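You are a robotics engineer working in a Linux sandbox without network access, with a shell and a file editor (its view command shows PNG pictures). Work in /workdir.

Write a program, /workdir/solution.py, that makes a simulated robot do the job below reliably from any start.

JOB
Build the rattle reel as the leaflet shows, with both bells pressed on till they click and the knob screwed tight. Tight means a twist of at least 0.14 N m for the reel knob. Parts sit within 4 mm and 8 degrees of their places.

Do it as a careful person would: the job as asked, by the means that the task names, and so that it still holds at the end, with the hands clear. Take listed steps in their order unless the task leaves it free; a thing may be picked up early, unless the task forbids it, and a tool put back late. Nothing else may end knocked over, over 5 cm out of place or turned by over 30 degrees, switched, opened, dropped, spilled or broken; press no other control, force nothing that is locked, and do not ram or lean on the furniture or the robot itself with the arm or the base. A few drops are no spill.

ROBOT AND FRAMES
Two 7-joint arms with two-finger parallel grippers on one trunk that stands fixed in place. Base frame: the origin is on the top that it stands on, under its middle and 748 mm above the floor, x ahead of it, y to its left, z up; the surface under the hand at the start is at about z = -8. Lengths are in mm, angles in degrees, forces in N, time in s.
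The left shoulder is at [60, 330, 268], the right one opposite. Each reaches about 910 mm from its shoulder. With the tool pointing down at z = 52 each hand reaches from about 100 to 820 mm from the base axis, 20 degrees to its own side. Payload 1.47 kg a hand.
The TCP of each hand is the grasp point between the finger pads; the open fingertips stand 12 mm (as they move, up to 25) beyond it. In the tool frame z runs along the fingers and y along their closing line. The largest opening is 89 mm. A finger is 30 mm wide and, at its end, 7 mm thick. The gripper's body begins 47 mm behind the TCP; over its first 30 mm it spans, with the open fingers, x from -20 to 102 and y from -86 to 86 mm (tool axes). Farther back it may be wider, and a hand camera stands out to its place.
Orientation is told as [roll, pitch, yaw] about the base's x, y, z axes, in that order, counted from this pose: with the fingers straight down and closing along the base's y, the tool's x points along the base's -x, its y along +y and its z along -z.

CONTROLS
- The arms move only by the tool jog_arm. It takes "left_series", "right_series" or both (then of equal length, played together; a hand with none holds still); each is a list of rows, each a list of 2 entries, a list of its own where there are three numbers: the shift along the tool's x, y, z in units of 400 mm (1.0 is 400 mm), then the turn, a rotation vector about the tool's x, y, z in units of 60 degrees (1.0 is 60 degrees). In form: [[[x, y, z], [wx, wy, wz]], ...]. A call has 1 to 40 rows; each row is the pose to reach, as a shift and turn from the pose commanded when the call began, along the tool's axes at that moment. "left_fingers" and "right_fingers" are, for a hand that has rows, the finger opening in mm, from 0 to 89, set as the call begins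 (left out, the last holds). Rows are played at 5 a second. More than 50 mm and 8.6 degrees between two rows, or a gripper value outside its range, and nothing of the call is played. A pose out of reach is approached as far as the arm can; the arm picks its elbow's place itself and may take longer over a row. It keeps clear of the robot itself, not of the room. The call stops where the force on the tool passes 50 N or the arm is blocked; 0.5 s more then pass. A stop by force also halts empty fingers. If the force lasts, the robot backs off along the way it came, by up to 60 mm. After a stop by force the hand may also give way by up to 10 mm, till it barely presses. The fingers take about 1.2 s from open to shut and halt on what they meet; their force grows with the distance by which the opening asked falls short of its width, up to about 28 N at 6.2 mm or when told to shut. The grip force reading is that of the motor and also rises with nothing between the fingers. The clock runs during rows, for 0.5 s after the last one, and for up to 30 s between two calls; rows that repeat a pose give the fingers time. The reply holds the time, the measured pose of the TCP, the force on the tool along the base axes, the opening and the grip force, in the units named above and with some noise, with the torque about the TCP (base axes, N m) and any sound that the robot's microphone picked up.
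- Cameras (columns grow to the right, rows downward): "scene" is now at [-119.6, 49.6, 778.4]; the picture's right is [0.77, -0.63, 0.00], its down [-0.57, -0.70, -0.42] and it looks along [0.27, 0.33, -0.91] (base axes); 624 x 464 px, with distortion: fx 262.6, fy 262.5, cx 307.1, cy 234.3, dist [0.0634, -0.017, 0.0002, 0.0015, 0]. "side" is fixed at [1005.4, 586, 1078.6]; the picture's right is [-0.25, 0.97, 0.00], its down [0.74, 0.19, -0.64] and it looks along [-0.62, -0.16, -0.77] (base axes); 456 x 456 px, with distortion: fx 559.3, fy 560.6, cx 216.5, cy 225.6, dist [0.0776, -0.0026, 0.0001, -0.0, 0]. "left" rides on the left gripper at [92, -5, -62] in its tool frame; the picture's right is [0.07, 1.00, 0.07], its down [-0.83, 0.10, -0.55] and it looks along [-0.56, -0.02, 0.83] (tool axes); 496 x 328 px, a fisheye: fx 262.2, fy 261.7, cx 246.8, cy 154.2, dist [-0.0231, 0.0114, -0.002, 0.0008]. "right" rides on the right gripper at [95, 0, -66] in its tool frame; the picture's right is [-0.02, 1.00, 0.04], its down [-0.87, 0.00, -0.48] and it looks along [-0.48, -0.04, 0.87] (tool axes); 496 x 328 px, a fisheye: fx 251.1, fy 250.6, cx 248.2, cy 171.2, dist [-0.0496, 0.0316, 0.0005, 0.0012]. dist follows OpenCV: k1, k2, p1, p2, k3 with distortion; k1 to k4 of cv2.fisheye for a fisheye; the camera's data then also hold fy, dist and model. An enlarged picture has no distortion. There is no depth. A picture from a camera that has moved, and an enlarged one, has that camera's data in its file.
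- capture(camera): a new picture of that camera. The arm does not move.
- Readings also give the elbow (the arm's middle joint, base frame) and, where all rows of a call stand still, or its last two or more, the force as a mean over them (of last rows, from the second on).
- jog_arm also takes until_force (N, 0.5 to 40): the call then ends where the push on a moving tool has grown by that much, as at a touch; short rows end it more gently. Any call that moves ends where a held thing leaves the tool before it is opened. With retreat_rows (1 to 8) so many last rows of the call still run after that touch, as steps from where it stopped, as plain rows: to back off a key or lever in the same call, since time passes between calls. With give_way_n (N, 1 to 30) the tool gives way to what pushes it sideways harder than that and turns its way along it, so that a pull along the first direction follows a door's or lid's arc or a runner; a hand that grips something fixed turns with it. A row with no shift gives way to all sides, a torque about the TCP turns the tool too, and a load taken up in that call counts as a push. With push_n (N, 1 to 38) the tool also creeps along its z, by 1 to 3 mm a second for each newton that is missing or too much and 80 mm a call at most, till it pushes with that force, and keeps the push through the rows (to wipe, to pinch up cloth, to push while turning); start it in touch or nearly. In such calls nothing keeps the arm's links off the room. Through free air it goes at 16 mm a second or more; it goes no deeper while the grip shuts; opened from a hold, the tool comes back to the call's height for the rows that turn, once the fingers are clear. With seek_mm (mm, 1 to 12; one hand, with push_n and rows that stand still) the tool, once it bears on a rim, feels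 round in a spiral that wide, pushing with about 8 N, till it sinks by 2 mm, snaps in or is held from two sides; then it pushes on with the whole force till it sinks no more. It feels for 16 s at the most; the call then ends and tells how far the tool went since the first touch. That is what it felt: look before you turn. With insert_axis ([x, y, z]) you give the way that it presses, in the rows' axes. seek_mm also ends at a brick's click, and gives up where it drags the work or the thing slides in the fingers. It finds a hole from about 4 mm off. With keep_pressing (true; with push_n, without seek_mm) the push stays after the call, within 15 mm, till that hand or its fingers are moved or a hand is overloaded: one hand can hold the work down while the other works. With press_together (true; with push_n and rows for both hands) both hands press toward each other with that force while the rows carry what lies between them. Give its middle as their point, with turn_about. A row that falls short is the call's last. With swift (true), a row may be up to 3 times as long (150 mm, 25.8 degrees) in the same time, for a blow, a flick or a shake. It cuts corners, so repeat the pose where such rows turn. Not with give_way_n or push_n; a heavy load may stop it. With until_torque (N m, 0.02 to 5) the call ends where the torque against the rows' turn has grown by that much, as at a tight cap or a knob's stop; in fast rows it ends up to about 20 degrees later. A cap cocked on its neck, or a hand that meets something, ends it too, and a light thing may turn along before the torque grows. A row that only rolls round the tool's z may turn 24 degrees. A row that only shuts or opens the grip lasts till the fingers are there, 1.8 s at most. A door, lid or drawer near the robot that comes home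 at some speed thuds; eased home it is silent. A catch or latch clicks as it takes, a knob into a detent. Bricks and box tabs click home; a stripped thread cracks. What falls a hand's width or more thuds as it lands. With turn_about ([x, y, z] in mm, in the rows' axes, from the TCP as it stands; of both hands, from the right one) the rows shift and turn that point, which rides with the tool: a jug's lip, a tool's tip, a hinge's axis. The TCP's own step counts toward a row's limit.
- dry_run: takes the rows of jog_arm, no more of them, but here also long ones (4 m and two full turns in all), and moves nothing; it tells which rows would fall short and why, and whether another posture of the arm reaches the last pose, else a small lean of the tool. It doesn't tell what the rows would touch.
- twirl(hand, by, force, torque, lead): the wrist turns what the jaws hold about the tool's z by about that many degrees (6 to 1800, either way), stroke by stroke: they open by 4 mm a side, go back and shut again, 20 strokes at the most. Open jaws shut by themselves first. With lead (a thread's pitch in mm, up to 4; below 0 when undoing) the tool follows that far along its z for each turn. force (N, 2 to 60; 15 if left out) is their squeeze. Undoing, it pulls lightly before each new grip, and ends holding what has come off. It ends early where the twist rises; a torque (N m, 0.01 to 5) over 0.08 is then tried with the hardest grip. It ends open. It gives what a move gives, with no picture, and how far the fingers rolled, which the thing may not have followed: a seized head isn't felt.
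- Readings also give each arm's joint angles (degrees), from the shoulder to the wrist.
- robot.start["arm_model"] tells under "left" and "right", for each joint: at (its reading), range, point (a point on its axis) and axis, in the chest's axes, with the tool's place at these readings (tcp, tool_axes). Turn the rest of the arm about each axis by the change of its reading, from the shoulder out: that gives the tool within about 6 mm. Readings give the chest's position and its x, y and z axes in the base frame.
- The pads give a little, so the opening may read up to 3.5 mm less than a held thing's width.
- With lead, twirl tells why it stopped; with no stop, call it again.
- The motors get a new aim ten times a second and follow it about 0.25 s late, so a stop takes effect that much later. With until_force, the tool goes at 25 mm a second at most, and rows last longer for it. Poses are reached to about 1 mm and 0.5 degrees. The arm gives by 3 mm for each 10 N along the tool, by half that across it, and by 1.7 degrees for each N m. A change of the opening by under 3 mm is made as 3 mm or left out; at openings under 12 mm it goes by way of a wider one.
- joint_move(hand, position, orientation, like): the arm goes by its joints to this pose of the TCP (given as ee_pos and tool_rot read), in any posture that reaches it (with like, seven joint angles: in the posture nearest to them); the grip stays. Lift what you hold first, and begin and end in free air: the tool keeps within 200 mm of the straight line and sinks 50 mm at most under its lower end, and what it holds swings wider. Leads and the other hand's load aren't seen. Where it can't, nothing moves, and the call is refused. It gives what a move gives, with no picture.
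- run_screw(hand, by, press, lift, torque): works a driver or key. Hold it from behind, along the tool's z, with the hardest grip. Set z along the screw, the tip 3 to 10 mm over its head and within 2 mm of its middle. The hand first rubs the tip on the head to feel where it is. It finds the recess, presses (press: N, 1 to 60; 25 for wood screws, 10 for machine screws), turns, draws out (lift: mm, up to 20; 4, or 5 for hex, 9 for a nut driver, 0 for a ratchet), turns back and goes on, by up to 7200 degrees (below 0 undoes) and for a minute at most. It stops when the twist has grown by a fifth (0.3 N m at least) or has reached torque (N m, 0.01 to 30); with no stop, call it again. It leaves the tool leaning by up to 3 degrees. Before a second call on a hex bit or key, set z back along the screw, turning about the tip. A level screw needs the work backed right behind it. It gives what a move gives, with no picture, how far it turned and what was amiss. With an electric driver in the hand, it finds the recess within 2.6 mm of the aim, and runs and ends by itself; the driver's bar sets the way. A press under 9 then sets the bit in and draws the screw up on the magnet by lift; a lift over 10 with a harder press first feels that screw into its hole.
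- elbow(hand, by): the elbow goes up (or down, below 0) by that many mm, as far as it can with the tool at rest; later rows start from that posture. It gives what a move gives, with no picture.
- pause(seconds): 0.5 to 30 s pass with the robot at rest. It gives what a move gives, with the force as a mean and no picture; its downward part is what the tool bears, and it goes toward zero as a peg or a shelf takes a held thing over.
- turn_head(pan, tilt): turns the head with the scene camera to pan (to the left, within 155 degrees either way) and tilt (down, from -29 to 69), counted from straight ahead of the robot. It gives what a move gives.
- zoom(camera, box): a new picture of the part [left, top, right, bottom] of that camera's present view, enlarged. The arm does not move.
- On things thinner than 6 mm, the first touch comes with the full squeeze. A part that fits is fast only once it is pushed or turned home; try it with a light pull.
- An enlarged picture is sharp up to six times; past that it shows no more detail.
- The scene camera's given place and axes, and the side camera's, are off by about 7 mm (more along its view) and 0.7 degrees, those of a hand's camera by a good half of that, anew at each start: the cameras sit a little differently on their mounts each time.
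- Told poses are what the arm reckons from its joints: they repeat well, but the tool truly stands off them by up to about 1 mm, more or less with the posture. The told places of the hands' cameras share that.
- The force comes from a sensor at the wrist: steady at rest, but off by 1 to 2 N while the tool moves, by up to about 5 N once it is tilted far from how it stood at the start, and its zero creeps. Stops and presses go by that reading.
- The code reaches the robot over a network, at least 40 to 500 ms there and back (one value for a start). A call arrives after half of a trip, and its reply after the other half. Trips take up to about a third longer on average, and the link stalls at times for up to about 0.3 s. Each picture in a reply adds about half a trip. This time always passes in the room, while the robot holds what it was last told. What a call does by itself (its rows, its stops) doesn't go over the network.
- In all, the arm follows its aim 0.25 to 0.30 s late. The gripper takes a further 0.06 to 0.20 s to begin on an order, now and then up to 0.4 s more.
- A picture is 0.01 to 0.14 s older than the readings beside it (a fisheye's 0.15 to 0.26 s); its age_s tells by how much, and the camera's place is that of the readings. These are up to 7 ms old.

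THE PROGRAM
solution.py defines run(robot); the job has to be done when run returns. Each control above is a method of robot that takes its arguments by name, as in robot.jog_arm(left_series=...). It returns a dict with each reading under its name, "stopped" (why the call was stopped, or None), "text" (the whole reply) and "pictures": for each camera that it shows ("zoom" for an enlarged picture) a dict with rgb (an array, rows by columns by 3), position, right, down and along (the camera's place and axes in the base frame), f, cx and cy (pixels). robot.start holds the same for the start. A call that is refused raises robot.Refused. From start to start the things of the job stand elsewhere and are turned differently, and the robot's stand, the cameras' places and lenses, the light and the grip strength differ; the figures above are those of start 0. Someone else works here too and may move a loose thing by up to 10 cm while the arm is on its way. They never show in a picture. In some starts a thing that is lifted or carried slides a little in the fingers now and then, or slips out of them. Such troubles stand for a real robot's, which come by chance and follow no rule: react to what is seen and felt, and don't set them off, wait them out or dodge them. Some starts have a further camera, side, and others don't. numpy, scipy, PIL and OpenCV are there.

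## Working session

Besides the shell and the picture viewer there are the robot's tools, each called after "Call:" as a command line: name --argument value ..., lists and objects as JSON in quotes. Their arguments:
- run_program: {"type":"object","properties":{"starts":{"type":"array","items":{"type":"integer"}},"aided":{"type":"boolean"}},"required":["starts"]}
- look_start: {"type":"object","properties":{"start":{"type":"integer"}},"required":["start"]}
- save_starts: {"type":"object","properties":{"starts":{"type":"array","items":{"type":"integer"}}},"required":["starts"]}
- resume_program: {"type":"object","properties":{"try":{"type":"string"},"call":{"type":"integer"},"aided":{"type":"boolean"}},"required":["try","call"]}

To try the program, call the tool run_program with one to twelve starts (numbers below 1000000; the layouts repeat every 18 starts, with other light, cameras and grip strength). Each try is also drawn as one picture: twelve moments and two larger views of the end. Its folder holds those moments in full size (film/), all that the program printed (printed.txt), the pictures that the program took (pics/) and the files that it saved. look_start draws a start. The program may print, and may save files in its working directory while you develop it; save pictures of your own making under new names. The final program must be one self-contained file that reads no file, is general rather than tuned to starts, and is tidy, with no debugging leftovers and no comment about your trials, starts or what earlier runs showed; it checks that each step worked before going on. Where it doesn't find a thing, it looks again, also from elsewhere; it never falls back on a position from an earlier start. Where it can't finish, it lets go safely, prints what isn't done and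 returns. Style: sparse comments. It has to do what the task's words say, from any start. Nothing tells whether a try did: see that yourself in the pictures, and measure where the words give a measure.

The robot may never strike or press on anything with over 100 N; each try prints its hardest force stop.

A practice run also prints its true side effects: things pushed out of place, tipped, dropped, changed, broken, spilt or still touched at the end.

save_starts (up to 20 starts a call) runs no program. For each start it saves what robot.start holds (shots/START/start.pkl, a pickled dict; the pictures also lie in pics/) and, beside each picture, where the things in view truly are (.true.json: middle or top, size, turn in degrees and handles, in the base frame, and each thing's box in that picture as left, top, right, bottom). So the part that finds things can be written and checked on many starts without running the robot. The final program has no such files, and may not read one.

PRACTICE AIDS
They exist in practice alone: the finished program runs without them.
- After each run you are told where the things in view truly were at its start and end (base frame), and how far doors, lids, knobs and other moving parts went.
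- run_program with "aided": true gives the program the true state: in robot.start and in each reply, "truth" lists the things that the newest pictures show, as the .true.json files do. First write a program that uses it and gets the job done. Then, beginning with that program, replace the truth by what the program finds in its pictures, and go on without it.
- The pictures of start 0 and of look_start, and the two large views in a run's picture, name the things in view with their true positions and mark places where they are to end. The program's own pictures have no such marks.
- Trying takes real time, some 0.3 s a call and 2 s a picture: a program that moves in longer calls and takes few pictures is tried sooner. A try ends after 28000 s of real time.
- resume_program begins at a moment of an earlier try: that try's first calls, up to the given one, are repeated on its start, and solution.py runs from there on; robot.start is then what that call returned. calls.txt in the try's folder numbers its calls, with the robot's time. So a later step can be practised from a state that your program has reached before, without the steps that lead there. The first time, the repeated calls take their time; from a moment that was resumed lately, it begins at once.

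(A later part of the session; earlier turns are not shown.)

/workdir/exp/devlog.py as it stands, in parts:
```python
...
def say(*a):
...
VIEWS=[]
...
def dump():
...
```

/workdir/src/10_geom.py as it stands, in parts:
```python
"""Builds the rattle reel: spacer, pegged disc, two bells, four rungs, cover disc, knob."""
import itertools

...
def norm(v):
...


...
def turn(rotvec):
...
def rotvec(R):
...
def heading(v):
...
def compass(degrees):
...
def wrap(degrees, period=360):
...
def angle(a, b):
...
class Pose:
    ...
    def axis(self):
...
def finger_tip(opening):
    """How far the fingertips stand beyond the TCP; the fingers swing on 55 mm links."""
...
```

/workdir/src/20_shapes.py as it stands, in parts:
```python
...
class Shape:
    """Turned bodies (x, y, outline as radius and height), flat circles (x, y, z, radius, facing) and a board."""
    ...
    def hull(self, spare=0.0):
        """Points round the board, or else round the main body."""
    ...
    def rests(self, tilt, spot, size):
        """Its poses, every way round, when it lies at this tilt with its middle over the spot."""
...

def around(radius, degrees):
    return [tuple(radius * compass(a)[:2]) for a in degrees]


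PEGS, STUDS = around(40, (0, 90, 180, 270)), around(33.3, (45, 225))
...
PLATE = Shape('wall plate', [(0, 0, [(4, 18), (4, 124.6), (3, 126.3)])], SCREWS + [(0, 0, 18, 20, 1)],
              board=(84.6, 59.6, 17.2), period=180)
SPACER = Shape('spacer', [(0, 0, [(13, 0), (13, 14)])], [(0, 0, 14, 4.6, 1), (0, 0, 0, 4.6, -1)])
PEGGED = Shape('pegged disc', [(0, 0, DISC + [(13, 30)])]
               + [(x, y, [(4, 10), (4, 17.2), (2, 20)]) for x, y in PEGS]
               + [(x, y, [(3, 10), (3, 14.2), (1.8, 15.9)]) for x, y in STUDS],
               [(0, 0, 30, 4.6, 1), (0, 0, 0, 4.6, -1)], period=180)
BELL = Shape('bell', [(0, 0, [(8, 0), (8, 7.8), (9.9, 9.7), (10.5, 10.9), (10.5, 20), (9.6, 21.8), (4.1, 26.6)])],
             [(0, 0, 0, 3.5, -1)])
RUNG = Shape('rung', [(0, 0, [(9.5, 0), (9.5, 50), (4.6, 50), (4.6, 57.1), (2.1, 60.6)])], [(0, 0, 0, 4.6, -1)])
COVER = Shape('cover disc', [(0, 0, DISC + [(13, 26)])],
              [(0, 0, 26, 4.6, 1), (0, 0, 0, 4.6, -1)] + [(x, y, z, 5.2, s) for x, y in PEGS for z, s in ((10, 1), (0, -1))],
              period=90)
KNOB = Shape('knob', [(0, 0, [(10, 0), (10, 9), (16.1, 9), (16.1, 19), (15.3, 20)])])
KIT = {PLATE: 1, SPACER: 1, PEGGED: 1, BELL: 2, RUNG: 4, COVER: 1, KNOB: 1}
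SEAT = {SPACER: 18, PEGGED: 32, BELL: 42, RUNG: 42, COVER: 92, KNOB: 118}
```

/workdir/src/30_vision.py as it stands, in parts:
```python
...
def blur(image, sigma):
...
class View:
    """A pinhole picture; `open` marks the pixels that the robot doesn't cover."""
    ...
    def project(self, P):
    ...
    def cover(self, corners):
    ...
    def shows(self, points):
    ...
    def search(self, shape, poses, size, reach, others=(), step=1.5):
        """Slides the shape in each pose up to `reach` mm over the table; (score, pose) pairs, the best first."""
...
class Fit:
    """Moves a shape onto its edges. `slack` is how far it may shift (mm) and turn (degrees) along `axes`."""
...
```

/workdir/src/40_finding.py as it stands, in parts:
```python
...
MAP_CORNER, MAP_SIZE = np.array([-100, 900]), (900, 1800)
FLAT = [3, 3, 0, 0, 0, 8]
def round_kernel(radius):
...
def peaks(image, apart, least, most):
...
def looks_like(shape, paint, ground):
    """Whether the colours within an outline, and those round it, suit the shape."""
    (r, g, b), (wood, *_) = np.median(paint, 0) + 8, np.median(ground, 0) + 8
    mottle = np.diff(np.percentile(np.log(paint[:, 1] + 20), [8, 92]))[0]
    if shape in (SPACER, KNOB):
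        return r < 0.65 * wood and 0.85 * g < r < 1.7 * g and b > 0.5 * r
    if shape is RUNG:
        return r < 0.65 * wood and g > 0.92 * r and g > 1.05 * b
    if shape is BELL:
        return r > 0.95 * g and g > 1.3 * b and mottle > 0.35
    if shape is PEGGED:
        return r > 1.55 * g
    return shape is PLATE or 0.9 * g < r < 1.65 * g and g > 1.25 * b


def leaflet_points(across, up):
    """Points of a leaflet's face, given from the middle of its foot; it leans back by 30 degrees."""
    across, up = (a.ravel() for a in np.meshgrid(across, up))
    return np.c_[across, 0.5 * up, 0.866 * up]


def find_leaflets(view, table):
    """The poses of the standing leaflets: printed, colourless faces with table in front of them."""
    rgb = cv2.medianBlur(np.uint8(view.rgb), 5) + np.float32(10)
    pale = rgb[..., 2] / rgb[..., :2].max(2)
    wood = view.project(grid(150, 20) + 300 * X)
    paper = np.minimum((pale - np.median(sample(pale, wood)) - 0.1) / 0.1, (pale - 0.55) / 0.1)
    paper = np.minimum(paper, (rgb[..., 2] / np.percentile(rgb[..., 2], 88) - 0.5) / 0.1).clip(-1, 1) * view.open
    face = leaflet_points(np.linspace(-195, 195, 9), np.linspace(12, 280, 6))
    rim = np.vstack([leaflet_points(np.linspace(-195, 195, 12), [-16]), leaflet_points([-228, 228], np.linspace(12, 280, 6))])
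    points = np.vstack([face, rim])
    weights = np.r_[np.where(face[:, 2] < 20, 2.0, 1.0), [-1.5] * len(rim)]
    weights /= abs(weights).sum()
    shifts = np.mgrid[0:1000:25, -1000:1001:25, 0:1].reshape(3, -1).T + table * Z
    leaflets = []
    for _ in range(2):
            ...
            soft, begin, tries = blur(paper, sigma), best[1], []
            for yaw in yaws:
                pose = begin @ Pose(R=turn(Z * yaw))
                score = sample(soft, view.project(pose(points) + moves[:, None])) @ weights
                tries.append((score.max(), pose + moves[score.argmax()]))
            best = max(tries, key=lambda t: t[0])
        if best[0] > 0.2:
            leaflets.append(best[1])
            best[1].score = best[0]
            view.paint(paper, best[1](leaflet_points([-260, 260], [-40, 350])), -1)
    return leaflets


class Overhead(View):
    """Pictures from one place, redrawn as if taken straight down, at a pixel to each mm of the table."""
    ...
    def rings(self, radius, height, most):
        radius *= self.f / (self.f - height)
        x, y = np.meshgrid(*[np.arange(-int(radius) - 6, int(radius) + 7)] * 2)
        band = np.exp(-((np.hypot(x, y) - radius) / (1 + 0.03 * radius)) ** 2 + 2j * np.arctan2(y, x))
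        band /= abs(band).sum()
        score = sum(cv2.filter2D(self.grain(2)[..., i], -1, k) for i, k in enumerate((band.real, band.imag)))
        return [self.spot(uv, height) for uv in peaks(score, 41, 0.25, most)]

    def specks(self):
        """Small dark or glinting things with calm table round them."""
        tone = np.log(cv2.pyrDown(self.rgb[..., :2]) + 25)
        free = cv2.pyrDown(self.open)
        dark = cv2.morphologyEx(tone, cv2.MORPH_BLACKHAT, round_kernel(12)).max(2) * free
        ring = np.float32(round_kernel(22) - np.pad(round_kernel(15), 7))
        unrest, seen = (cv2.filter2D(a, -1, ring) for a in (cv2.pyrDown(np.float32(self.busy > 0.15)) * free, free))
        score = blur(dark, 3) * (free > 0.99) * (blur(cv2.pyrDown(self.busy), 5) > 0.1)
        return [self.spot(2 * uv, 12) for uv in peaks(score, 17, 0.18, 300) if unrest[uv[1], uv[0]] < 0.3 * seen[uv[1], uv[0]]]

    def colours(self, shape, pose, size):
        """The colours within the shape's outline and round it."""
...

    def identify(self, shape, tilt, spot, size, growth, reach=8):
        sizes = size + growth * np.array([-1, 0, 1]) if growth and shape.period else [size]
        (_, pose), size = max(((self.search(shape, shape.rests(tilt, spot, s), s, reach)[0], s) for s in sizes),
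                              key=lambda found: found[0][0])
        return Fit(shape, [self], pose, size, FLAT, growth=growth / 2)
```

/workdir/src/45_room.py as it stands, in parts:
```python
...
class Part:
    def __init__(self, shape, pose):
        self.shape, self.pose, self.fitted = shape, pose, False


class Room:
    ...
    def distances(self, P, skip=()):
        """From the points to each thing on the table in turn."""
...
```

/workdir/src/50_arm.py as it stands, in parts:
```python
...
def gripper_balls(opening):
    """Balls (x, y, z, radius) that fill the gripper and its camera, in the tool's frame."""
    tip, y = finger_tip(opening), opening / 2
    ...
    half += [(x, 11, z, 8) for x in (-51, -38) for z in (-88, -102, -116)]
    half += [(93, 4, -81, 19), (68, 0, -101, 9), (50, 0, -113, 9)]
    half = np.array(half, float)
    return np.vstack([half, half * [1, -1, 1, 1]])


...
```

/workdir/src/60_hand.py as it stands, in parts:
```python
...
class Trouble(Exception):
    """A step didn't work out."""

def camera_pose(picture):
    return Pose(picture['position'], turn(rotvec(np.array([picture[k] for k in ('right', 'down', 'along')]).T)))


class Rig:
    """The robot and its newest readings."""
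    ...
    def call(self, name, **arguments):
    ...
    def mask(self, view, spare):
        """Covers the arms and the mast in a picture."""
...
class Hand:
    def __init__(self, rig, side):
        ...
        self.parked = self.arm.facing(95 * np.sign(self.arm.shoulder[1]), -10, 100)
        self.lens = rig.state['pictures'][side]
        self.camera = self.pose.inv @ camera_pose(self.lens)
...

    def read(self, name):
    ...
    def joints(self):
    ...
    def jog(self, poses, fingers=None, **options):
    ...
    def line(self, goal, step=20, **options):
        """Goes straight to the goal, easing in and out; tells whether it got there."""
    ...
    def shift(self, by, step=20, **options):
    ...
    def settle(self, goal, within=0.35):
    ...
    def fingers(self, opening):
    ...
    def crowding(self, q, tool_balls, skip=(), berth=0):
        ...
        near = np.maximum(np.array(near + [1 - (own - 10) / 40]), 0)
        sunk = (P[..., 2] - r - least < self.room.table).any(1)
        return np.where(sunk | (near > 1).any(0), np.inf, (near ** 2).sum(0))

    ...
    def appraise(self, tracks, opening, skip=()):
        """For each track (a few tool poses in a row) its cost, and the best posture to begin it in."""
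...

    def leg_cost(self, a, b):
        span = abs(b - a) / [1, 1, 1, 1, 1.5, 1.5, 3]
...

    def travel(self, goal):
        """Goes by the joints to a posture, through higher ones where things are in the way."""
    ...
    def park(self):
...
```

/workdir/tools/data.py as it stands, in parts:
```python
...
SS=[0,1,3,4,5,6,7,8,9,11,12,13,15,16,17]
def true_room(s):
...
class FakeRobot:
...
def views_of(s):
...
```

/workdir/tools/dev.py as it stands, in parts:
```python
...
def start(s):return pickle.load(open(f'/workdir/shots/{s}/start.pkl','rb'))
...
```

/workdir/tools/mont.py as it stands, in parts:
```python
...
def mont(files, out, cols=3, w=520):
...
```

View /tmp/a.png

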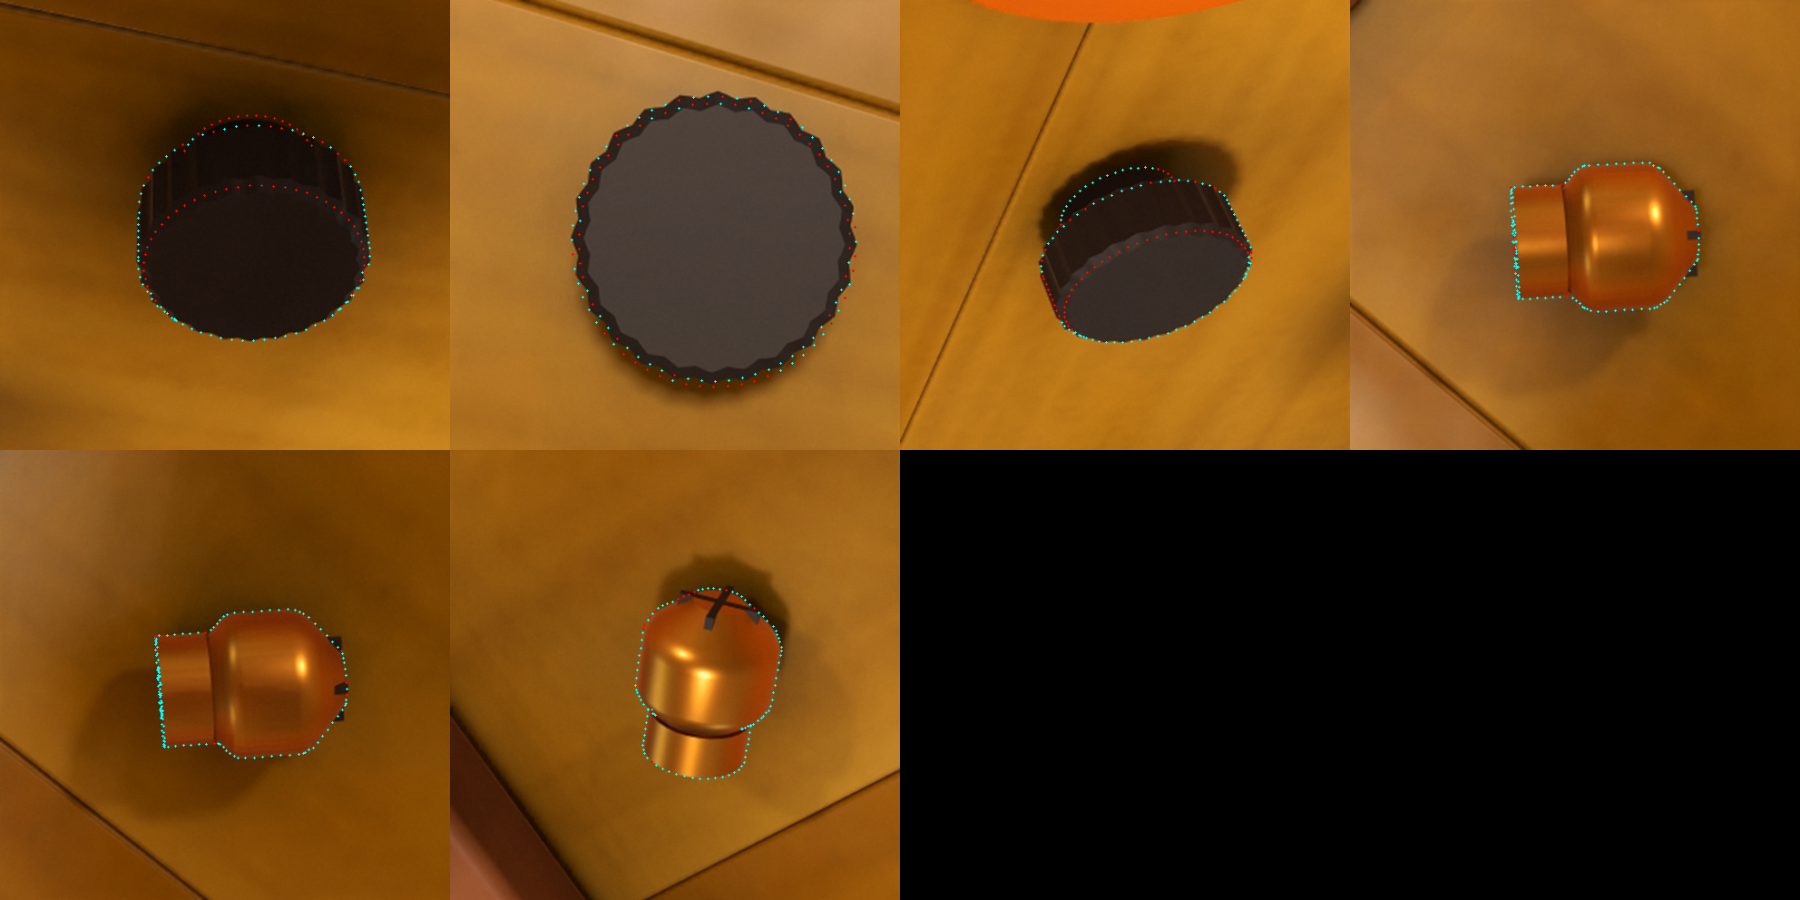

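```bash
cd /workdir && python - <<'E'
s=open('src/40_finding.py').read()
s=s.replace("            best[1].score = best[0]\n","")
s=s.replace("return r < 0.65 * wood and g > 0.92 * r and g > 1.05 * b","return r < 0.7 * wood and g > 0.8 * r and g * g > 1.15 * r * b")
s=s.replace("return r > 0.95 * g and g > 1.3 * b and mottle > 0.35","return r > g > 1.3 * b and mottle > 0.3")
s=s.replace("return r > 1.55 * g","return r > 1.35 * g")
s=s.replace('''    (r, g, b), (wood, *_) =''','''    if min(len(paint), len(ground)) < 20:
        return False
    (r, g, b), (wood, *_) =''')
s=s[:s.index('    def identify(')]+'''    def identify(self, kinds, uv, size, growth):
        """The best fit among these (shape, tilt) for the thing at this pixel, if any is good."""
        fits = []
        for shape, tilt in kinds:
            spot = self.spot(uv, 10 if tilt or shape in (PEGGED, COVER) else shape.middle[2])
            sizes = size + growth * np.array([-1, 0, 1]) if growth and shape.period else [size]
            tries = [(*self.search(shape, shape.rests(tilt, spot, s), s, 4.5 if shape.period else 4 + shape.height / 4)[0], s)
                     for s in sizes]
            score, pose, grown = max(tries, key=lambda t: t[0])
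            if score > 0.2 and looks_like(shape, *self.colours(shape, pose, grown)):
                fits.append(Fit(shape, [self], pose, grown, FLAT, growth=growth / 2))
        fits = [fit for fit in fits if merit(fit) > 0.5]
        return max(fits, key=merit) if fits else None

    def parts(self, kinds, size, growth):
        """Fits for all things of these kinds. Each is covered once it is found."""
        found = []
        for shapes, clues in (([PLATE], lambda: self.rings(20 * size, 17, 6)), ([PEGGED, COVER], lambda: self.rings(53.5 * size, 10, 6)),
                              ([SPACER, KNOB, RUNG, BELL], self.specks)):
            wanted = [kind for kind in kinds if kind[0] in shapes]
            for uv in clues() if wanted else ():
                if self.open[uv[1], uv[0]] and (fit := self.identify(wanted, uv, size, growth)):
                    found.append(fit)
                    self.cover(fit.pose(np.vstack([fit.shape.hull(4), Z * (fit.shape.height + 8)]) * fit.size))
        return found

    def clutter(self):
        """Sharp edges of things that haven't the colour of wood."""
        pale = paleness(self.rgb)
        calm = (self.busy < 0.1) & (self.open > 0)
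        wood = np.percentile(pale[calm], 35) if calm.any() else 0.4
        return (self.busy > 0.4) & (pale > max(wood + 0.15, 0.55))


def merit(fit):
    """A bell mirrors the table, so less of its outline shows."""
    return 0.42 + 0.3 * fit.score if fit.shape is BELL else fit.score


'''
s=s.replace("return [self.spot(uv, height) for uv in peaks(score, 41, 0.25, most)]","return peaks(score, 41, 0.25, most)")
s=s.replace("return [self.spot(2 * uv, 12) for uv in","return [2 * uv for uv in")
s=s.replace('''    rgb = cv2.medianBlur(np.uint8(view.rgb), 5) + np.float32(10)
    pale = rgb[..., 2] / rgb[..., :2].max(2)
''','''    pale, blue = paleness(view.rgb), cv2.medianBlur(view.rgb[..., 2], 5) + 10
''').replace("(rgb[..., 2] / np.percentile(rgb[..., 2], 88) - 0.5)","(blue / np.percentile(blue, 88) - 0.5)")
s=s.replace('''def leaflet_points(''','''def paleness(rgb):
    rgb = cv2.medianBlur(np.uint8(rgb), 5) + np.float32(10)
    return rgb[..., 2] / rgb[..., :2].max(2)


def leaflet_points(''')
open('src/40_finding.py','w').write(s)
E
cat > src/70_sight.py <<'E'
# ---------------------------------------------------------------- keeping track of the parts

TILTS = {PLATE: [0], SPACER: [0, 90], PEGGED: [0], BELL: [94, 0], RUNG: [0, 90], COVER: [0], KNOB: [0]}
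CELL = 6


def tilt_of(pose):
    return angle(pose.axis, Z)


class Sight:
    def __init__(self, rig):
        self.rig, self.room = rig, rig.room
        self.growth, self.scene_error = 0.035, np.zeros(3)
        self.cells = np.full((MAP_SIZE[1] // CELL, MAP_SIZE[0] // CELL), np.nan)
        rows, columns = np.indices(self.cells.shape) * CELL + CELL / 2
        self.places = np.dstack([columns, -rows]) + MAP_CORNER

    def loose(self, shape):
        return sorted((p for p in self.room.parts if p.shape is shape and not p.fitted), key=lambda p: -p.merit)

    def fitted(self, *shapes):
        return [p for p in self.room.parts if p.fitted and p.shape in (shapes or KIT)]

    @property
    def plate(self):
        return (self.fitted(PLATE) or self.loose(PLATE))[0]

    def survey(self):
        """Looks over the whole table from the head, with the arms out of the way."""
        for hand in self.rig.hands:
            hand.park()
        lens = self.rig.robot.start['pictures']['scene']
        extent = np.tile(lens['rgb'].shape[1::-1], 2)
        views = []
        for box in [(-9, -9, 9, 9)] + [(x, y, x + 0.86, y + 0.64) for x in (-0.82, -0.04) for y in (-0.68, -0.12)]:
            box = np.clip(np.tile([lens['cx'], lens['cy']], 2) + lens['f'] * np.array(box), 0, extent)
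            picture = self.rig.call('zoom', camera='scene', box=[int(a) for a in box])['pictures']['zoom']
            views.append(View(picture, camera_pose(picture) + self.scene_error))
            self.rig.mask(views[-1], 22)
        self.room.leaflets = find_leaflets(views[0], self.room.table) or self.room.leaflets
        self.scan(views)

    def scan(self, views):
        room = self.room
        for view in views:
            for leaflet in room.leaflets:
                for y, z in itertools.product(range(-225, 225, 75), range(-5, 315, 80)):
                    view.cover(leaflet(leaflet_points([y, y + 75], [z, z + 80])))
        above = Overhead(views, room.table)
        shown = [p for p in room.parts if not p.fitted and above.shows(p.pose(p.shape.hull(15))) == 1]
        seen = cv2.resize(above.open, self.cells.shape[::-1], interpolation=cv2.INTER_AREA) > 0.99
        for part in self.fitted():
            above.cover(part.pose(np.vstack([part.shape.hull(8), Z * (part.shape.height + 20)]) * room.size))
        kinds = [(shape, tilt) for shape in KIT if len(self.fitted(shape)) < KIT[shape] for tilt in TILTS[shape]]
        found = [Part(fit.shape, fit.pose, merit(fit)) for fit in above.parts(kinds, room.size, self.growth)]
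        room.parts[:] = found + [p for p in room.parts if p.fitted or p not in shown and all(
            norm(room.middle(p) - room.middle(new)) > 30 for new in found)]
        clutter = above.clutter() * cv2.erode(above.open, round_kernel(4))
        self.cells[seen] = cv2.resize(clutter, self.cells.shape[::-1], interpolation=cv2.INTER_AREA)[seen]
        self.index_clutter()

    def index_clutter(self):
        spots = self.places[self.cells > 0.25]
        self.room.clutter = cKDTree(spots) if len(spots) else None

    def viewpoints(self, hand, point, distances, leans):
        """Costs and postures from which the hand's camera sees the point."""
        ray = turn(Y * -25) @ Z
        tracks = [[Pose(point - R @ (hand.camera.p + distance * ray), R)] for distance in distances
                  for R in (leaning(yaw, lean) for lean in leans for yaw in range(0, 360, 20))]
        cost, q = hand.appraise(tracks, hand.opening)
        return cost + np.repeat(np.arange(len(tracks) // 18), 18) / 2 + hand.effort(q), q

    def approach(self, point, distances):
        """Takes the handier camera to look down on the point."""
        options = [(*self.viewpoints(hand, point, distances, (20, 0, 45)), hand) for hand in self.rig.hands]
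        cost, q, hand = min(options, key=lambda option: option[0].min())
        if cost.min() == np.inf:
            raise Trouble('no camera gets there')
        hand.travel(q[cost.argmin()])
        return hand

    def scout(self, point):
        hand = self.approach(point, (430, 360))
        views = [hand.look(point + side * hand.pose.R[:, 1], 235) for side in (-130, 130)]
        for view in views:
            self.rig.mask(view, 12)
        self.scan(views)

    def need(self, shape):
        """The loose parts of this shape; hunts for them all over the table if none is known."""
        room, tried = self.room, []
        while not self.loose(shape):
            if len(tried) == 7:
                raise Missing(f'no {shape.name} is to be seen')
            if len(tried) == 2:
                self.survey()
            centre = np.mean([p.pose.p[:2] for p in room.parts] + [[300, 0]], 0)
            hope = (0.1 + np.isnan(self.cells)) * np.exp(-(norm(self.places - centre) / 500) ** 2)
            for place in tried:
                hope *= 1 - np.exp(-(norm(self.places - place) / 200) ** 2)
            for distance in room.distances(np.dstack([self.places, np.full(hope.shape, room.table + 5)]), room.parts):
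                hope *= distance > 0
            tried.append(self.places.reshape(-1, 2)[blur(hope * (self.places[..., 0] > 0), 60 / CELL).argmax()])
            with contextlib.suppress(Trouble):
                if not self.loose(shape):
                    self.scout(np.r_[tried[-1], room.table])
        return self.loose(shape)[:KIT[shape] - len(self.fitted(shape))]

    def inspect(self, hand, part):
        """Measures a loose part in a close-up; looks round the place if it isn't there."""
        room, shape = self.room, part.shape
        middle = room.middle(part)
        view = hand.look(middle, max(shape.radius, shape.height / 2) + 22)
        spot = np.r_[middle[:2], room.table]
        poses = [pose for tilt in TILTS[shape] for pose in shape.rests(tilt, spot, room.size)]
        fits = [Fit(shape, [view], pose, room.size, FLAT) for _, pose in view.search(shape, poses, room.size, 18, step=0.9)[:4]]
        best = max(fits, key=lambda fit: fit.score)
        if best.score < 0.3:
            room.parts.remove(part)
            self.scout(spot)
            raise Trouble(f'the {shape.name} is not where it was')
        part.pose, part.merit = best.pose, 1.0

    def calibrate(self, hand):
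        """Finds how the hand's camera sits, the kit's size and the table's height, from views of the plate."""
        room, plate = self.room, self.plate
        views, fits, expected = [], [], plate.pose
        for distance, lean in ((360, 20), (270, 0), (290, 40), (280, -10)):
            cost, q = self.viewpoints(hand, expected(30 * Z), (distance, distance + 70), (lean, lean / 2 + 10))
            for view in views:
                cost += [2 * np.exp(-(angle(hand.arm.pose(a).R[:, 1], view.tool.R[:, 1]) / 60) ** 2) for a in q]
            if cost.min() == np.inf:
                raise Trouble('the camera does not get to the plate')
            hand.travel(q[cost.argmin()])
            views.append(hand.look(expected(30 * Z), 125 if views else 150))
            _, pose = views[-1].search(PLATE, [expected], room.size, 32, self.on_plate(), 2)[0]
            fits.append(Fit(PLATE, views[-1:], pose, room.size, [5, 5, 8, 1, 1, 3], 6, others=self.on_plate()))
            if fits[-1].score < 0.35:
                return self.lose_plate()
            expected = Pose(np.r_[fits[0].pose.p[:2], room.table], turn(Z * fits[0].pose.yaw))
        spread = np.array([4, 4, 4, 0.6, 0.6, 0.6, 9, 9, 0.5 + 200 * self.growth, 0.1, 0.1, 3, self.growth])

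        def unpack(x):
            x = x * spread
            mount = Pose(hand.camera.p + x[:3], turn(x[3:6])) @ Pose(-hand.camera.p) @ hand.mount
            for view, told in zip(views, cameras):
                view.camera = view.tool @ mount @ told
            return mount, expected @ Pose(x[6:9], turn(x[9:12])), room.size + x[12]

        def misses(x):
            _, pose, size = unpack(x)
            return np.concatenate([((v.project(pose(P * size)) - uv) * n).sum(1) * w ** 0.5
                                   for v, (P, uv, n, w) in zip(views, found)] + [0.25 * x] * 9)

        cameras = [(view.tool @ hand.mount).inv @ view.camera for view in views]
        found = [(*fit.found[0][:3], fit.support) for fit in fits]
        solution = least_squares(misses, np.zeros(13), loss='soft_l1')
        mount, pose, size = unpack(solution.x)
        if np.percentile(abs(solution.fun), 80) > 2:
            raise Trouble('the views of the plate disagree')
        if self.growth:
            self.correct(pose.p - plate.pose.p)
            room.table, room.size, self.growth = pose.p[2], size, 0.0
        hand.mount, hand.calibrated, plate.fitted = mount, True, True
        self.move_plate(pose)

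    def correct(self, error):
        """Shifts what the head has seen by the error that it made on the plate."""
        error = error if norm(error[:2]) < 32 else error * Z
        self.scene_error, self.places = error, self.places + error[:2]
        self.room.leaflets = [leaflet + error for leaflet in self.room.leaflets]
        for part in self.room.parts:
            part.pose += error
        self.index_clutter()

    def on_plate(self):
        return [(p.shape, p.pose) for p in self.fitted() if p.shape is not PLATE]

    def move_plate(self, pose):
        change = pose @ self.plate.pose.inv
        for part in self.fitted():
            part.pose = change @ part.pose

    def lose_plate(self):
        spot = self.plate.pose.p
        self.room.parts.remove(self.plate)
        self.scout(spot)
        raise Trouble('the plate is not where it was')

    def watch_reel(self, hand):
        """Measures the plate and the turn of the reel on it."""
        room, plate = self.room, self.plate
        view = hand.look(plate.pose(45 * Z), 105)
        if hand.load:
            view.cover((view.tool @ hand.grip)(hand.load.shape.hull(3) * room.size))
        level = Pose(np.r_[plate.pose.p[:2], room.table], turn(Z * plate.pose.yaw))
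        fit = Fit(PLATE, [view], level, room.size, [3, 3, 0.7, 0.2, 0.2, 3], 4, others=self.on_plate())
        if fit.score < 0.35:
            self.lose_plate()
        self.move_plate(fit.pose)
        if turning := self.fitted(PEGGED, BELL, RUNG, COVER):
            disc = self.fitted(PEGGED)[0].pose
            reel = joined([(p.shape, disc.inv @ p.pose) for p in turning], room.size)
            seat = plate.pose @ Pose(Z * SEAT[PEGGED] * room.size, turn(Z * (disc.yaw - plate.pose.yaw)))
            poses = [seat @ Pose(R=turn(Z * yaw)) for yaw in range(-180, 180, 4)]
            tries = [seat] + [pose for _, pose in view.search(reel, poses, room.size, 0)[:3]]
            fits = [Fit(reel, [view], pose, room.size, [0.5, 0.5, 0.3, 0.5, 0.5, 3], others=[(PLATE, plate.pose)]) for pose in tries]
            best = max(fits, key=lambda f: f.score + 0.02 * (f is fits[0]))
            for part in turning:
                part.pose = best.pose @ disc.inv @ part.pose
        return view

    def watch_load(self, hand):
        """Measures how the part sits in the fingers."""
        room, shape = self.room, hand.load.shape
        view = hand.look((hand.pose @ hand.grip)(shape.middle), max(shape.radius, shape.height / 2) + 12)
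        return view, Fit(shape, [view], view.tool @ hand.grip, room.size, [3, 0.5, 3, 0.7, 6, 2], 3, axes=view.tool.R)


E
python - <<'E'
s=open('/workdir/src/20_shapes.py').read()
s=s.replace('''def around(''','''def joined(pieces, size):
    """One shape from upright (shape, pose) pieces."""
    bodies, circles = [], []
    for shape, pose in pieces:
        pose = Pose(pose.p / size, turn(Z * pose.yaw))
        bodies += [(*pose([x, y, 0])[:2], outline + [0, pose.p[2]]) for x, y, outline in shape.bodies]
        circles += [(*pose(c[:3]), *c[3:]) for c in shape.circles]
    return Shape('reel', bodies, circles)


def around(''')
open('/workdir/src/20_shapes.py','w').write(s)
s=open('/workdir/src/45_room.py').read()
s=s.replace('''    def __init__(self, shape, pose):
        self.shape, self.pose, self.fitted = shape, pose, False''','''    def __init__(self, shape, pose, merit=1.0):
        self.shape, self.pose, self.merit, self.fitted = shape, pose, merit, False''')
open('/workdir/src/45_room.py','w').write(s)
s=open('/workdir/src/10_geom.py').read()
s=s.replace('import itertools','import contextlib\nimport itertools')
open('/workdir/src/10_geom.py','w').write(s)
s=open('/workdir/src/60_hand.py').read()
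s=s.replace('''def camera_pose(''','''class Missing(Trouble):
    """A part is nowhere to be seen."""


def camera_pose(''')
s=s.replace('''    def leg_cost(self''','''    def effort(self, q, start=None):
        """The small cost of getting to these postures."""
        idle = abs(self.joints - self.parked)[:6].max() < 15
        way = (abs(q - (self.joints if start is None else start)) / [1, 1, 1, 1, 1.5, 1.5, 3]).max(-1)
        return way / 150 + (start is None) * (0.5 * idle + (not self.calibrated))

    def leg_cost(self''')
s=s.replace("sunk = (P[..., 2] - r - least < self.room.table).any(1)","sunk = (P[..., 2] - r - least * (r > 5) < self.room.table).any(1)")
open('/workdir/src/60_hand.py','w').write(s)
s=open('/workdir/src/50_arm.py').read()
s=s.replace("half += [(93, 4, -81, 19),","half += [(90, 4, -83, 17),")
open('/workdir/src/50_arm.py','w').write(s)
E
cat > src/80_job.py <<'E'
# ---------------------------------------------------------------- the job

FINGER_HALF = 15.3
WIDTH = {SPACER: 26, PEGGED: 26, BELL: 21, RUNG: 19, COVER: 26, KNOB: 32}

# Holds on an upright part: the tool's lean, the height on the part's axis of the fingertips' edge, and the
# axis's place along that edge. A leaning tool lets the axle pass the palm.
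HOLDS = {SPACER: [(38, 3.6, -12), (0, 2, 0)], PEGGED: [(38, 16, -11), (0, 15, 0)], BELL: [(0, 9, 0)],
         RUNG: [(0, 28, 0)], COVER: [(0, 12, 0)], KNOB: [(0, 7, 0)]}

# The height at which a part first meets what it goes onto, and how far back and up the hand stays to see that.
ENTRY = {SPACER: 126.3, PEGGED: 126.3, BELL: 48, RUNG: 52, COVER: 126.3, KNOB: 126.3}
STAND_OFF = {SPACER: (50, 25), PEGGED: (110, 30), BELL: (0, 15), RUNG: (0, 15), COVER: (70, 90), KNOB: (10, 40)}


class Plan:
    def __init__(self, cost=np.inf, hand=None, part=None, hold=None, posture=None):
        self.cost, self.hand, self.part, self.hold, self.posture = cost, hand, part, hold, posture


def cheapest(plans):
    return min(plans, key=lambda plan: plan.cost, default=Plan())


class Job:
    def __init__(self, robot):
        self.rig = Rig(robot)
        self.room, self.sight = self.rig.room, Sight(self.rig)

    def width(self, shape):
        return WIDTH[shape] * self.room.size

    def holds(self, part):
        """Tool poses, in the part's frame, from which it can be put down upright."""
        size, tip = self.room.size, finger_tip(self.width(part.shape))
        if tilt_of(part.pose) < 45:
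            return [Pose(Z * height * size - R @ [across, 0, tip], R) for lean, height, across in HOLDS[part.shape]
                    for R in (leaning(yaw, lean) for yaw in range(0, 360, 15))]
        holds = []
        point = part.pose(Z * size * {BELL: 13.5, RUNG: 20}.get(part.shape, 7))
        for lean in (57, 50, 64, -30, -36, -42):
            across = np.sign(lean) * min(10, (point[2] - self.room.table - 1) / abs(np.sin(np.radians(lean))) - FINGER_HALF)
            R = leaning(heading(part.pose.axis) + 180 * (lean > 0), lean)
            holds.append(part.pose.inv @ Pose(point - R @ [across, 0, tip], R))
        return holds

    def seats(self, shape):
        """The free places for a part of this shape, each in every way round that fits."""
        size, sight = self.room.size, self.sight
        base = sight.plate.pose
        if shape in (BELL, RUNG, COVER):
            base = sight.fitted(PEGGED)[0].pose @ Pose(-Z * SEAT[PEGGED] * size)
        places = [base @ Pose(np.array([x, y, SEAT[shape]]) * size) for x, y in {BELL: STUDS, RUNG: PEGS}.get(shape, [(0, 0)])]
        if shape is COVER:
            places = [Pose(sight.plate.pose(Z * SEAT[COVER] * size), turn(Z * base.yaw))]
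        return [place @ Pose(R=turn(Z * yaw)) for place in places for yaw in range(0, 360, shape.period or 15)
                if all(norm(place.p - part.pose.p) > 10 for part in sight.fitted(shape))]

    def pick_track(self, part, hold):
        tool = part.pose @ hold
        return [tool + 75 * Z, tool + 35 * Z, tool]

    def lay_track(self, shape, place, hold):
        tool = place @ hold
        corners = tool([(x, 0, finger_tip(self.width(shape))) for x in (-FINGER_HALF, FINGER_HALF)])
        tool += Z * max(0, self.room.table + 0.5 - corners[:, 2].min())
        return [tool + 75 * Z, tool + 35 * Z, tool]

    def fit_track(self, shape, seat, hold):
        """Where the tool looks from, where it stands over the seat, and where it lets go."""
        tool, top = seat @ hold, self.sight.plate.pose(Z * PLATE.height * self.room.size)
        over = tool + Z * (top[2] - seat.p[2])
        back, up = STAND_OFF[shape]
        if shape in (SPACER, PEGGED) and hold.axis[2] < -0.95:
            tool += Z * max(0, top[2] - tool.p[2] - 44)
        return [over + (up * Z - back * compass(tool.yaw)), over + 10 * Z, tool]

    def rate_places(self, hand, shape, places, holds, track):
        """Costs and first postures, by hold and place."""
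        tracks = [track(shape, place, hold) for hold in holds for place in places]
        keys = np.array([np.r_[t[0].p, t[-1].p, 50 * t[0].R.ravel()] for t in tracks]).round()
        _, first, again = np.unique(keys + 0.0, axis=0, return_index=True, return_inverse=True)
        cost, q = hand.appraise([tracks[i] for i in first], self.width(shape) + 8, skip=[self.part])
        fall = [t[-1].p[2] - (place @ hold).p[2] for t, (hold, place) in zip(tracks, itertools.product(holds, places))]
        again = again.reshape(len(holds), -1)
        return cost[again] + 0.2 * np.reshape(fall, again.shape), q[again]

    def plan(self, part, holds, places, track, extra=0):
        plans, self.part = [], part
        for hand in self.rig.hands:
            cost, q = hand.appraise([self.pick_track(part, hold) for hold in holds], self.width(part.shape) + 14)
            usable = np.flatnonzero(cost < np.inf)
            if len(usable):
                then, ends = self.rate_places(hand, part.shape, places, [holds[i] for i in usable], track)
                cost[usable] += hand.effort(q[usable]) + (then + extra + hand.effort(ends, q[usable, None])).min(1)
                best = cost.argmin()
                plans.append(Plan(cost[best], hand, part, holds[best], q[best]))
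        return cheapest(plans)

    def bare_spots(self, part, count):
        """Roomy places on the table, not far from the part and from the middle."""
        room, sight = self.room, self.sight
        bare = cv2.distanceTransform(np.uint8(sight.cells < 0.25), cv2.DIST_L2, 3) * CELL
        spots = np.dstack([sight.places, np.full(bare.shape, room.table + 5)])[::3, ::3].reshape(-1, 3)
        gap = np.min([bare[::3, ::3].ravel(), *room.distances(spots, [part])], 0) - max(part.shape.radius, 30)
        worth = np.minimum(gap, 70) - norm(spots - part.pose.p) / 12 - norm(spots - [330, 0, 0]) / 6
        worth[gap < 10], chosen = -np.inf, []
        while len(chosen) < count and worth.max() > -np.inf:
            chosen.append(spots[worth.argmax()] - 5 * Z)
            worth[norm(spots - chosen[-1]) < 90] = -np.inf
        return chosen

    def pick(self, plan):
        hand, part = plan.hand, plan.part
        hand.travel(plan.posture)
        planned = part.pose @ plan.hold
        hand.fingers(self.width(part.shape) + 14)
        self.sight.inspect(hand, part)
        if tilt_of(part.pose) < 45:
            turns = [part.pose @ Pose(R=turn(Z * yaw)) for yaw in range(0, 360, part.shape.period or 1)]
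            part.pose = min(turns, key=lambda pose: abs(wrap((pose @ plan.hold).yaw - planned.yaw)))
        tool = part.pose @ plan.hold
        if norm(rotvec(tool.R @ planned.R.T)) > 12 or hand.appraise([[tool]], hand.opening)[0][0] == np.inf:
            raise Trouble(f'the {part.shape.name} lies otherwise than it seemed')
        hand.line(tool + Z * (part.pose(part.shape.hull())[:, 2].max() - tool([0, 0, 25])[2] + 20))
        hand.line(tool + 3 * Z, 5, until_force=5)
        hand.settle(tool, 0.5)
        hand.fingers(0)
        hand.load, hand.grip = part, hand.pose.inv @ part.pose
        hand.grip += -Y * hand.grip.p[1]
        self.check_load(hand)
        self.sight.watch_load(hand)
        hand.shift(75 * Z)
        self.check_load(hand)

    def check_load(self, hand):
        if abs(hand.opening + 1.5 - self.width(hand.load.shape)) > 4:
            raise Trouble(f'the {hand.load.shape.name} is not in the fingers')

    def carry(self, hand, places, track):
        """Takes the load toward the handiest place; returns which."""
        (cost,), (q,) = self.rate_places(hand, hand.load.shape, places, [hand.grip.inv], track)
        best = (cost + hand.effort(q)).argmin()
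        if cost[best] == np.inf:
            raise Trouble(f'the {hand.load.shape.name} cannot be brought there')
        hand.travel(q[best])
        self.check_load(hand)
        return best

    def release(self, hand, place):
        part, hand.load = hand.load, None
        part.pose = place
        hand.fingers(self.width(part.shape) + 8)

    def lay(self, hand, places):
        shape = hand.load.shape
        place = places[self.carry(hand, places, self.lay_track)]
        self.sight.watch_load(hand)
        high, _, tool = self.lay_track(shape, place, hand.grip.inv)
        hand.line(tool + 5 * Z)
        hand.line(tool + -1.5 * Z, 1.5, until_force=4)
        self.release(hand, place)
        hand.line(high)

    def fit(self, hand):
        part, shape, sight, size = hand.load, hand.load.shape, self.sight, self.room.size
        which = self.carry(hand, self.seats(shape), self.fit_track)
        sight.watch_load(hand)
        sight.watch_reel(hand)
        seat = self.seats(shape)[which]
        look, over, tool = self.fit_track(shape, seat, hand.grip.inv)
        entry = seat @ hand.grip.inv + Z * (ENTRY[shape] - SEAT[shape]) * size
        hand.line(over)
        hand.line(entry + 3 * Z)
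        hand.settle(entry + 3 * Z)
        if shape is KNOB:
            self.screw(hand, tool)
        elif shape is BELL:
            self.press(hand, tool)
        else:
            self.slide(hand, tool)
        self.release(hand, seat)
        hand.shift(Z * (over.p[2] - hand.aim.p[2]))
        hand.line(look)
        part.fitted = True
        view = sight.watch_reel(hand)
        Fit(shape, [view], part.pose, size, [0.4, 0.4, 4, 1, 1, 1], 3, others=[(p.shape, p.pose) for p in sight.fitted() if p is not part])

    def slide(self, hand, tool):
        for depth, step in ((8, 2), (200, 6), (9, 1.5)):
            left = hand.aim.p[2] - tool.p[2]
            by = min(depth, left - 3 if step > 2 else left + 1)
            if by > 1 and not hand.shift(-Z * by, step, until_force=6) and hand.pose.p[2] - tool.p[2] > 1.5:
                hand.jog([hand.aim] * 2, push_n=8, seek_mm=3, insert_axis=(-Z @ hand.aim.R).tolist())

    def press(self, hand, tool):
        self.slide(hand, tool + 4 * Z)
        hand.jog([hand.aim] * 15, push_n=38)

    def screw(self, hand, tool):
        hand.shift(-8 * Z, 1.5, until_force=5)

    def advance(self, shape):
        """One move toward fitting the next part of this shape."""
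        sight, plans = self.sight, {}
        for part in sight.need(shape):
            if tilt_of(part.pose) < 45:
                plans[self.plan(part, self.holds(part), self.seats(shape), self.fit_track)] = None
        if not plans:
            part = sight.need(shape)[0]
            if part.merit < 1:
                return sight.inspect(sight.approach(self.room.middle(part), (250, 330)), part)
            spots = [np.r_[self.room.middle(part)[:2], self.room.table]] + self.bare_spots(part, 3)
            places = [Pose(spot, turn(Z * yaw)) for spot in spots for yaw in range(0, 360, 20)]
            plans[self.plan(part, self.holds(part), places, self.lay_track)] = places
        plan = cheapest(plans)
        if plan.cost == np.inf:
            raise Trouble(f'no hand gets at the {shape.name}')
        if not plan.hand.calibrated:
            return sight.calibrate(plan.hand)
        self.part = plan.part
        self.pick(plan)
        if plans[plan]:
            self.lay(plan.hand, plans[plan])
        else:
            self.fit(plan.hand)

    def build(self):
        sight = self.sight
        for hand in self.rig.hands:
            hand.shift(Z * max(0, 400 - hand.pose.p[2]), 45)
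        sight.survey()
        sight.need(PLATE)
        sight.calibrate(sight.approach(sight.plate.pose(30 * Z), (360, 430)))
        for shape in SEAT:
            while len(sight.fitted(shape)) < KIT[shape]:
                self.advance(shape)


E
cat >> exp/devlog.py <<'E'
def fmt(p):return f"{p.p.round(1)} yaw {p.yaw:.1f} tilt {angle(p.axis,Z):.1f}"
def wrapm(cls,name,before=None,after=None):
    f=getattr(cls,name,None)
    if f is None:return
    def g(self,*a,**k):
        if before:before(self,*a,**k)
        r=f(self,*a,**k)
        if after:after(self,r,*a,**k)
        return r
    setattr(cls,name,g)
def lean_of(p):return round(float(np.degrees(np.arcsin(p.R[2,0]))))
wrapm(Sight,'scan',after=lambda s,r,v:say('scan v',v[0].id,'; '.join(f"{p.shape.name[:4]}{s.room.middle(p)[:2].round()}t{tilt_of(p.pose):.0f} {p.merit:.2f}" for p in s.room.parts if not p.fitted)))
wrapm(Sight,'inspect',before=lambda s,h,p,*a:setattr(s,'_b',s.room.middle(p)),after=lambda s,r,h,p,*a:say('inspect v',len(VIEWS)-1,p.shape.name,fmt(p.pose),'moved',(s.room.middle(p)-s._b).round(1),[round(float(m[3]),2) for m in VIEWS[-1].marks]))
wrapm(Sight,'calibrate',after=lambda s,r,h:say('calib',h.side,(h.mount(h.camera.p)-h.camera.p),rotvec(h.mount.R),'size %.4f table %.2f'%(s.room.size,s.room.table),fmt(s.plate.pose),'scene err',s.scene_error))
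wrapm(Sight,'watch_reel',after=lambda s,r,h,*a:say('reel v',r.id,fmt(s.plate.pose),[fmt(p.pose) for p in s.fitted(PEGGED)],[round(float(m[3]),2) for m in r.marks]))
def _wl(s,r,h,*a):
    v=VIEWS[-1];m=max(v.marks,key=lambda m:m[3]);c=h.load.shape.middle
    say('load v',v.id,'shift',(Pose(m[4],m[5])(c)-Pose(m[7],m[8])(c))@v.tool.R,'turn',rotvec(m[5]@m[8].T)@v.tool.R,'score %.2f'%m[3],'open',h.opening)
wrapm(Sight,'watch_load',after=_wl)
wrapm(Job,'pick',before=lambda s,p:say('PICK',p.part.shape.name,p.hand.side,'cost %.1f'%p.cost,'lean',lean_of(p.part.pose@p.hold),p.posture.round(),'call',s.rig.n))
for _n in('slide','press','screw'):
    wrapm(Job,_n,before=lambda s,h,t,*a,_n=_n,**k:say(_n,'from',h.pose.p-t.p,'call',s.rig.n,h.joints.round()),after=lambda s,r,h,t,*a,_n=_n,**k:say(_n,'done',h.pose.p-t.p,'F',h.read('wrist_force'),'call',s.rig.n))
E
cat > exp/run1.py <<'E'
def run(robot):
    import traceback
    try:Job(robot).build()
    except Exception:say(traceback.format_exc())
    dump()
E
./mk.sh exp/run1.py; cat > /tmp/t.py <<'E'
import sys,time;sys.path.insert(0,'/workdir/tools')
from data import *
from multiprocessing import Pool
cv2.setNumThreads(1)
def one(s):
    room=true_room(s);VV=views_of(s);job=Job(FakeRobot(start(s)));S=job.sight;job.room.leaflets=find_leaflets(VV[0][0],-5);out=f'{s}:'
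    for vi,V in enumerate(VV):
        job.room.parts[:]=[];t=time.time();S.scan(V);out+=f' | {time.time()-t:.0f}s n{len(job.room.parts)}'
        for p in job.room.parts:
            m=job.room.middle(p);near=min(room.parts,key=lambda q:norm((room.middle(q)-m)[:2]))
            if near.shape is not p.shape or norm((room.middle(near)-m)[:2])>32:out+=f' FALSE {p.shape.name}{m[:2].round()} {p.merit:.2f}'
            elif abs(tilt_of(p.pose)-tilt_of(near.pose))>20:out+=f' tilt:{p.shape.name}'
        if vi==0:
            out+=' miss '+','.join(q.shape.name[:4] for q in room.parts if not any(p.shape is q.shape and norm(room.middle(q)-room.middle(p))<35 for p in job.room.parts))
            im=np.uint8(np.where(np.isnan(S.cells),80,(S.cells>.25)*255))
    return out,np.dstack([np.rot90(im)]*3).copy()
with Pool(2) as p:R=p.map(one,SS)
print('\n'.join(r[0] for r in R));mont([r[1] for r in R],'/tmp/a.png',4,400)
E
python /tmp/t.py
```

```text
0: | 9s n10 tilt:bell FALSE bell[ 473. -263.] 0.50 FALSE bell[ 449. -244.] 0.56 FALSE bell[ 56. 562.] 0.50 miss spac,cove,pegg,wall | 4s n4 | 5s n7 FALSE bell[332. 368.] 0.51 FALSE knob[275.  -8.] 0.54 | 4s n4
1: | 8s n14 FALSE bell[622. 708.] 0.56 FALSE bell[699. 785.] 0.53 FALSE bell[736. 815.] 0.56 miss  | 5s n10 | 5s n8 FALSE bell[364. 218.] 0.51 | 4s n6
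3: | 8s n17 FALSE bell[683. 567.] 0.53 FALSE bell[625. 567.] 0.55 FALSE bell[627. 740.] 0.57 FALSE bell[536. 763.] 0.51 FALSE bell[748. 747.] 0.53 tilt:bell FALSE bell[-73. 833.] 0.54 miss  | 5s n7 FALSE bell[451. 401.] 0.53 tilt:bell | 4s n4 FALSE bell[447. 400.] 0.56 | 5s n5 tilt:bell tilt:bell
4: | 10s n12 FALSE spacer[ 562. -693.] 0.55 FALSE bell[677. 311.] 0.52 miss bell | 4s n8 tilt:bell | 5s n6 FALSE bell[ 292. -107.] 0.50 | 4s n8
5: | 8s n13 FALSE spacer[ 171. -341.] 0.52 FALSE bell[715. 728.] 0.55 tilt:bell tilt:bell miss  | 5s n10 FALSE bell[326. 335.] 0.52 FALSE bell[45. 99.] 0.52 FALSE bell[464. -98.] 0.50 | 4s n5 tilt:bell | 5s n9 tilt:rung tilt:bell tilt:bell
6: | 10s n16 FALSE bell[546. 565.] 0.52 FALSE bell[698. 597.] 0.58 FALSE bell[535. 433.] 0.54 FALSE bell[ 199. -399.] 0.54 FALSE bell[  6. 737.] 0.54 miss  | 4s n8 | 4s n10 tilt:bell FALSE bell[  84. -173.] 0.57 | 5s n10 FALSE spacer[113. -81.] 0.62 tilt:bell FALSE bell[471. 197.] 0.54
7: | 8s n14 FALSE bell[632. 658.] 0.58 FALSE bell[ 261. -391.] 0.58 FALSE bell[-105. -180.] 0.63 miss  | 4s n8 tilt:bell | 3s n6 FALSE spacer[455.  84.] 0.62 tilt:bell | 4s n4 tilt:bell
8: | 10s n15 FALSE bell[511. 715.] 0.56 FALSE bell[630. 728.] 0.57 FALSE spacer[112. 767.] 0.61 tilt:bell FALSE bell[485. 547.] 0.53 miss  | 6s n9 | 4s n2 | 6s n9 tilt:bell
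9: | 9s n12 FALSE bell[619. 832.] 0.51 tilt:bell FALSE knob[ 76. -24.] 0.56 FALSE spacer[-31. 307.] 0.63 miss cove,pegg | 5s n9 FALSE spacer[255.  55.] 0.53 | 5s n12 FALSE bell[ 283. -112.] 0.52 FALSE spacer[363. 353.] 0.60 FALSE rung[ 133. -158.] 0.61 FALSE spacer[ 65. -19.] 0.62 | 5s n7 tilt:bell tilt:bell
11: | 9s n15 FALSE bell[ 205. -115.] 0.51 FALSE bell[305.  68.] 0.55 FALSE bell[273. -69.] 0.54 FALSE bell[281. -48.] 0.52 FALSE bell[707. 758.] 0.51 FALSE spacer[-39. 351.] 0.57 FALSE spacer[-94. 828.] 0.51 FALSE spacer[-38. 307.] 0.61 FALSE bell[ 266. -209.] 0.54 miss spac,pegg,knob,rung,bell | 4s n8 FALSE spacer[159. 407.] 0.63 | 4s n8 tilt:bell | 5s n8 tilt:bell
12: | 10s n16 FALSE bell[ 328. -345.] 0.57 FALSE bell[595. 650.] 0.57 FALSE bell[530. 664.] 0.51 FALSE bell[745. 271.] 0.54 FALSE bell[462. 462.] 0.51 miss  | 4s n7 tilt:bell | 6s n9 tilt:bell FALSE spacer[ 256. -320.] 0.52 | 6s n9 tilt:bell FALSE bell[435. 243.] 0.52 FALSE bell[145. 265.] 0.56 FALSE bell[473. 264.] 0.56
13: | 10s n17 FALSE rung[ 337. -401.] 0.53 FALSE spacer[ 442. -468.] 0.53 FALSE bell[757. 374.] 0.52 FALSE bell[690. 326.] 0.55 FALSE spacer[-30. 310.] 0.62 FALSE bell[  2. 592.] 0.54 miss  | 4s n9 tilt:bell | 4s n9 tilt:bell | 5s n9 tilt:bell
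15: | 11s n16 FALSE bell[527. 613.] 0.58 FALSE bell[673. 645.] 0.58 FALSE bell[515. 467.] 0.52 FALSE rung[ 518. -622.] 0.55 FALSE bell[777. 237.] 0.53 miss  | 4s n10 tilt:bell FALSE bell[362. 203.] 0.50 | 4s n6 | 4s n9 FALSE spacer[125. -65.] 0.57 tilt:bell FALSE bell[ 440. -190.] 0.56
16: | 9s n16 FALSE bell[437. 499.] 0.55 FALSE bell[730. 321.] 0.54 FALSE bell[533. 744.] 0.51 FALSE bell[740. 265.] 0.51 FALSE bell[ -91. -781.] 0.55 miss  | 2s n4 | 3s n8 FALSE bell[ 364. -383.] 0.56 | 4s n6
17: | 10s n19 FALSE bell[ 676. -767.] 0.56 FALSE spacer[-80. 137.] 0.51 FALSE bell[ 625. -794.] 0.57 FALSE bell[ 668. -840.] 0.57 FALSE bell[ 697. -871.] 0.60 FALSE bell[ -42. -189.] 0.55 FALSE bell[ -46. -150.] 0.56 FALSE bell[ -51. -108.] 0.56 miss  | 4s n9 | 3s n8 FALSE rung[638. 298.] 0.80 | 3s n8
```

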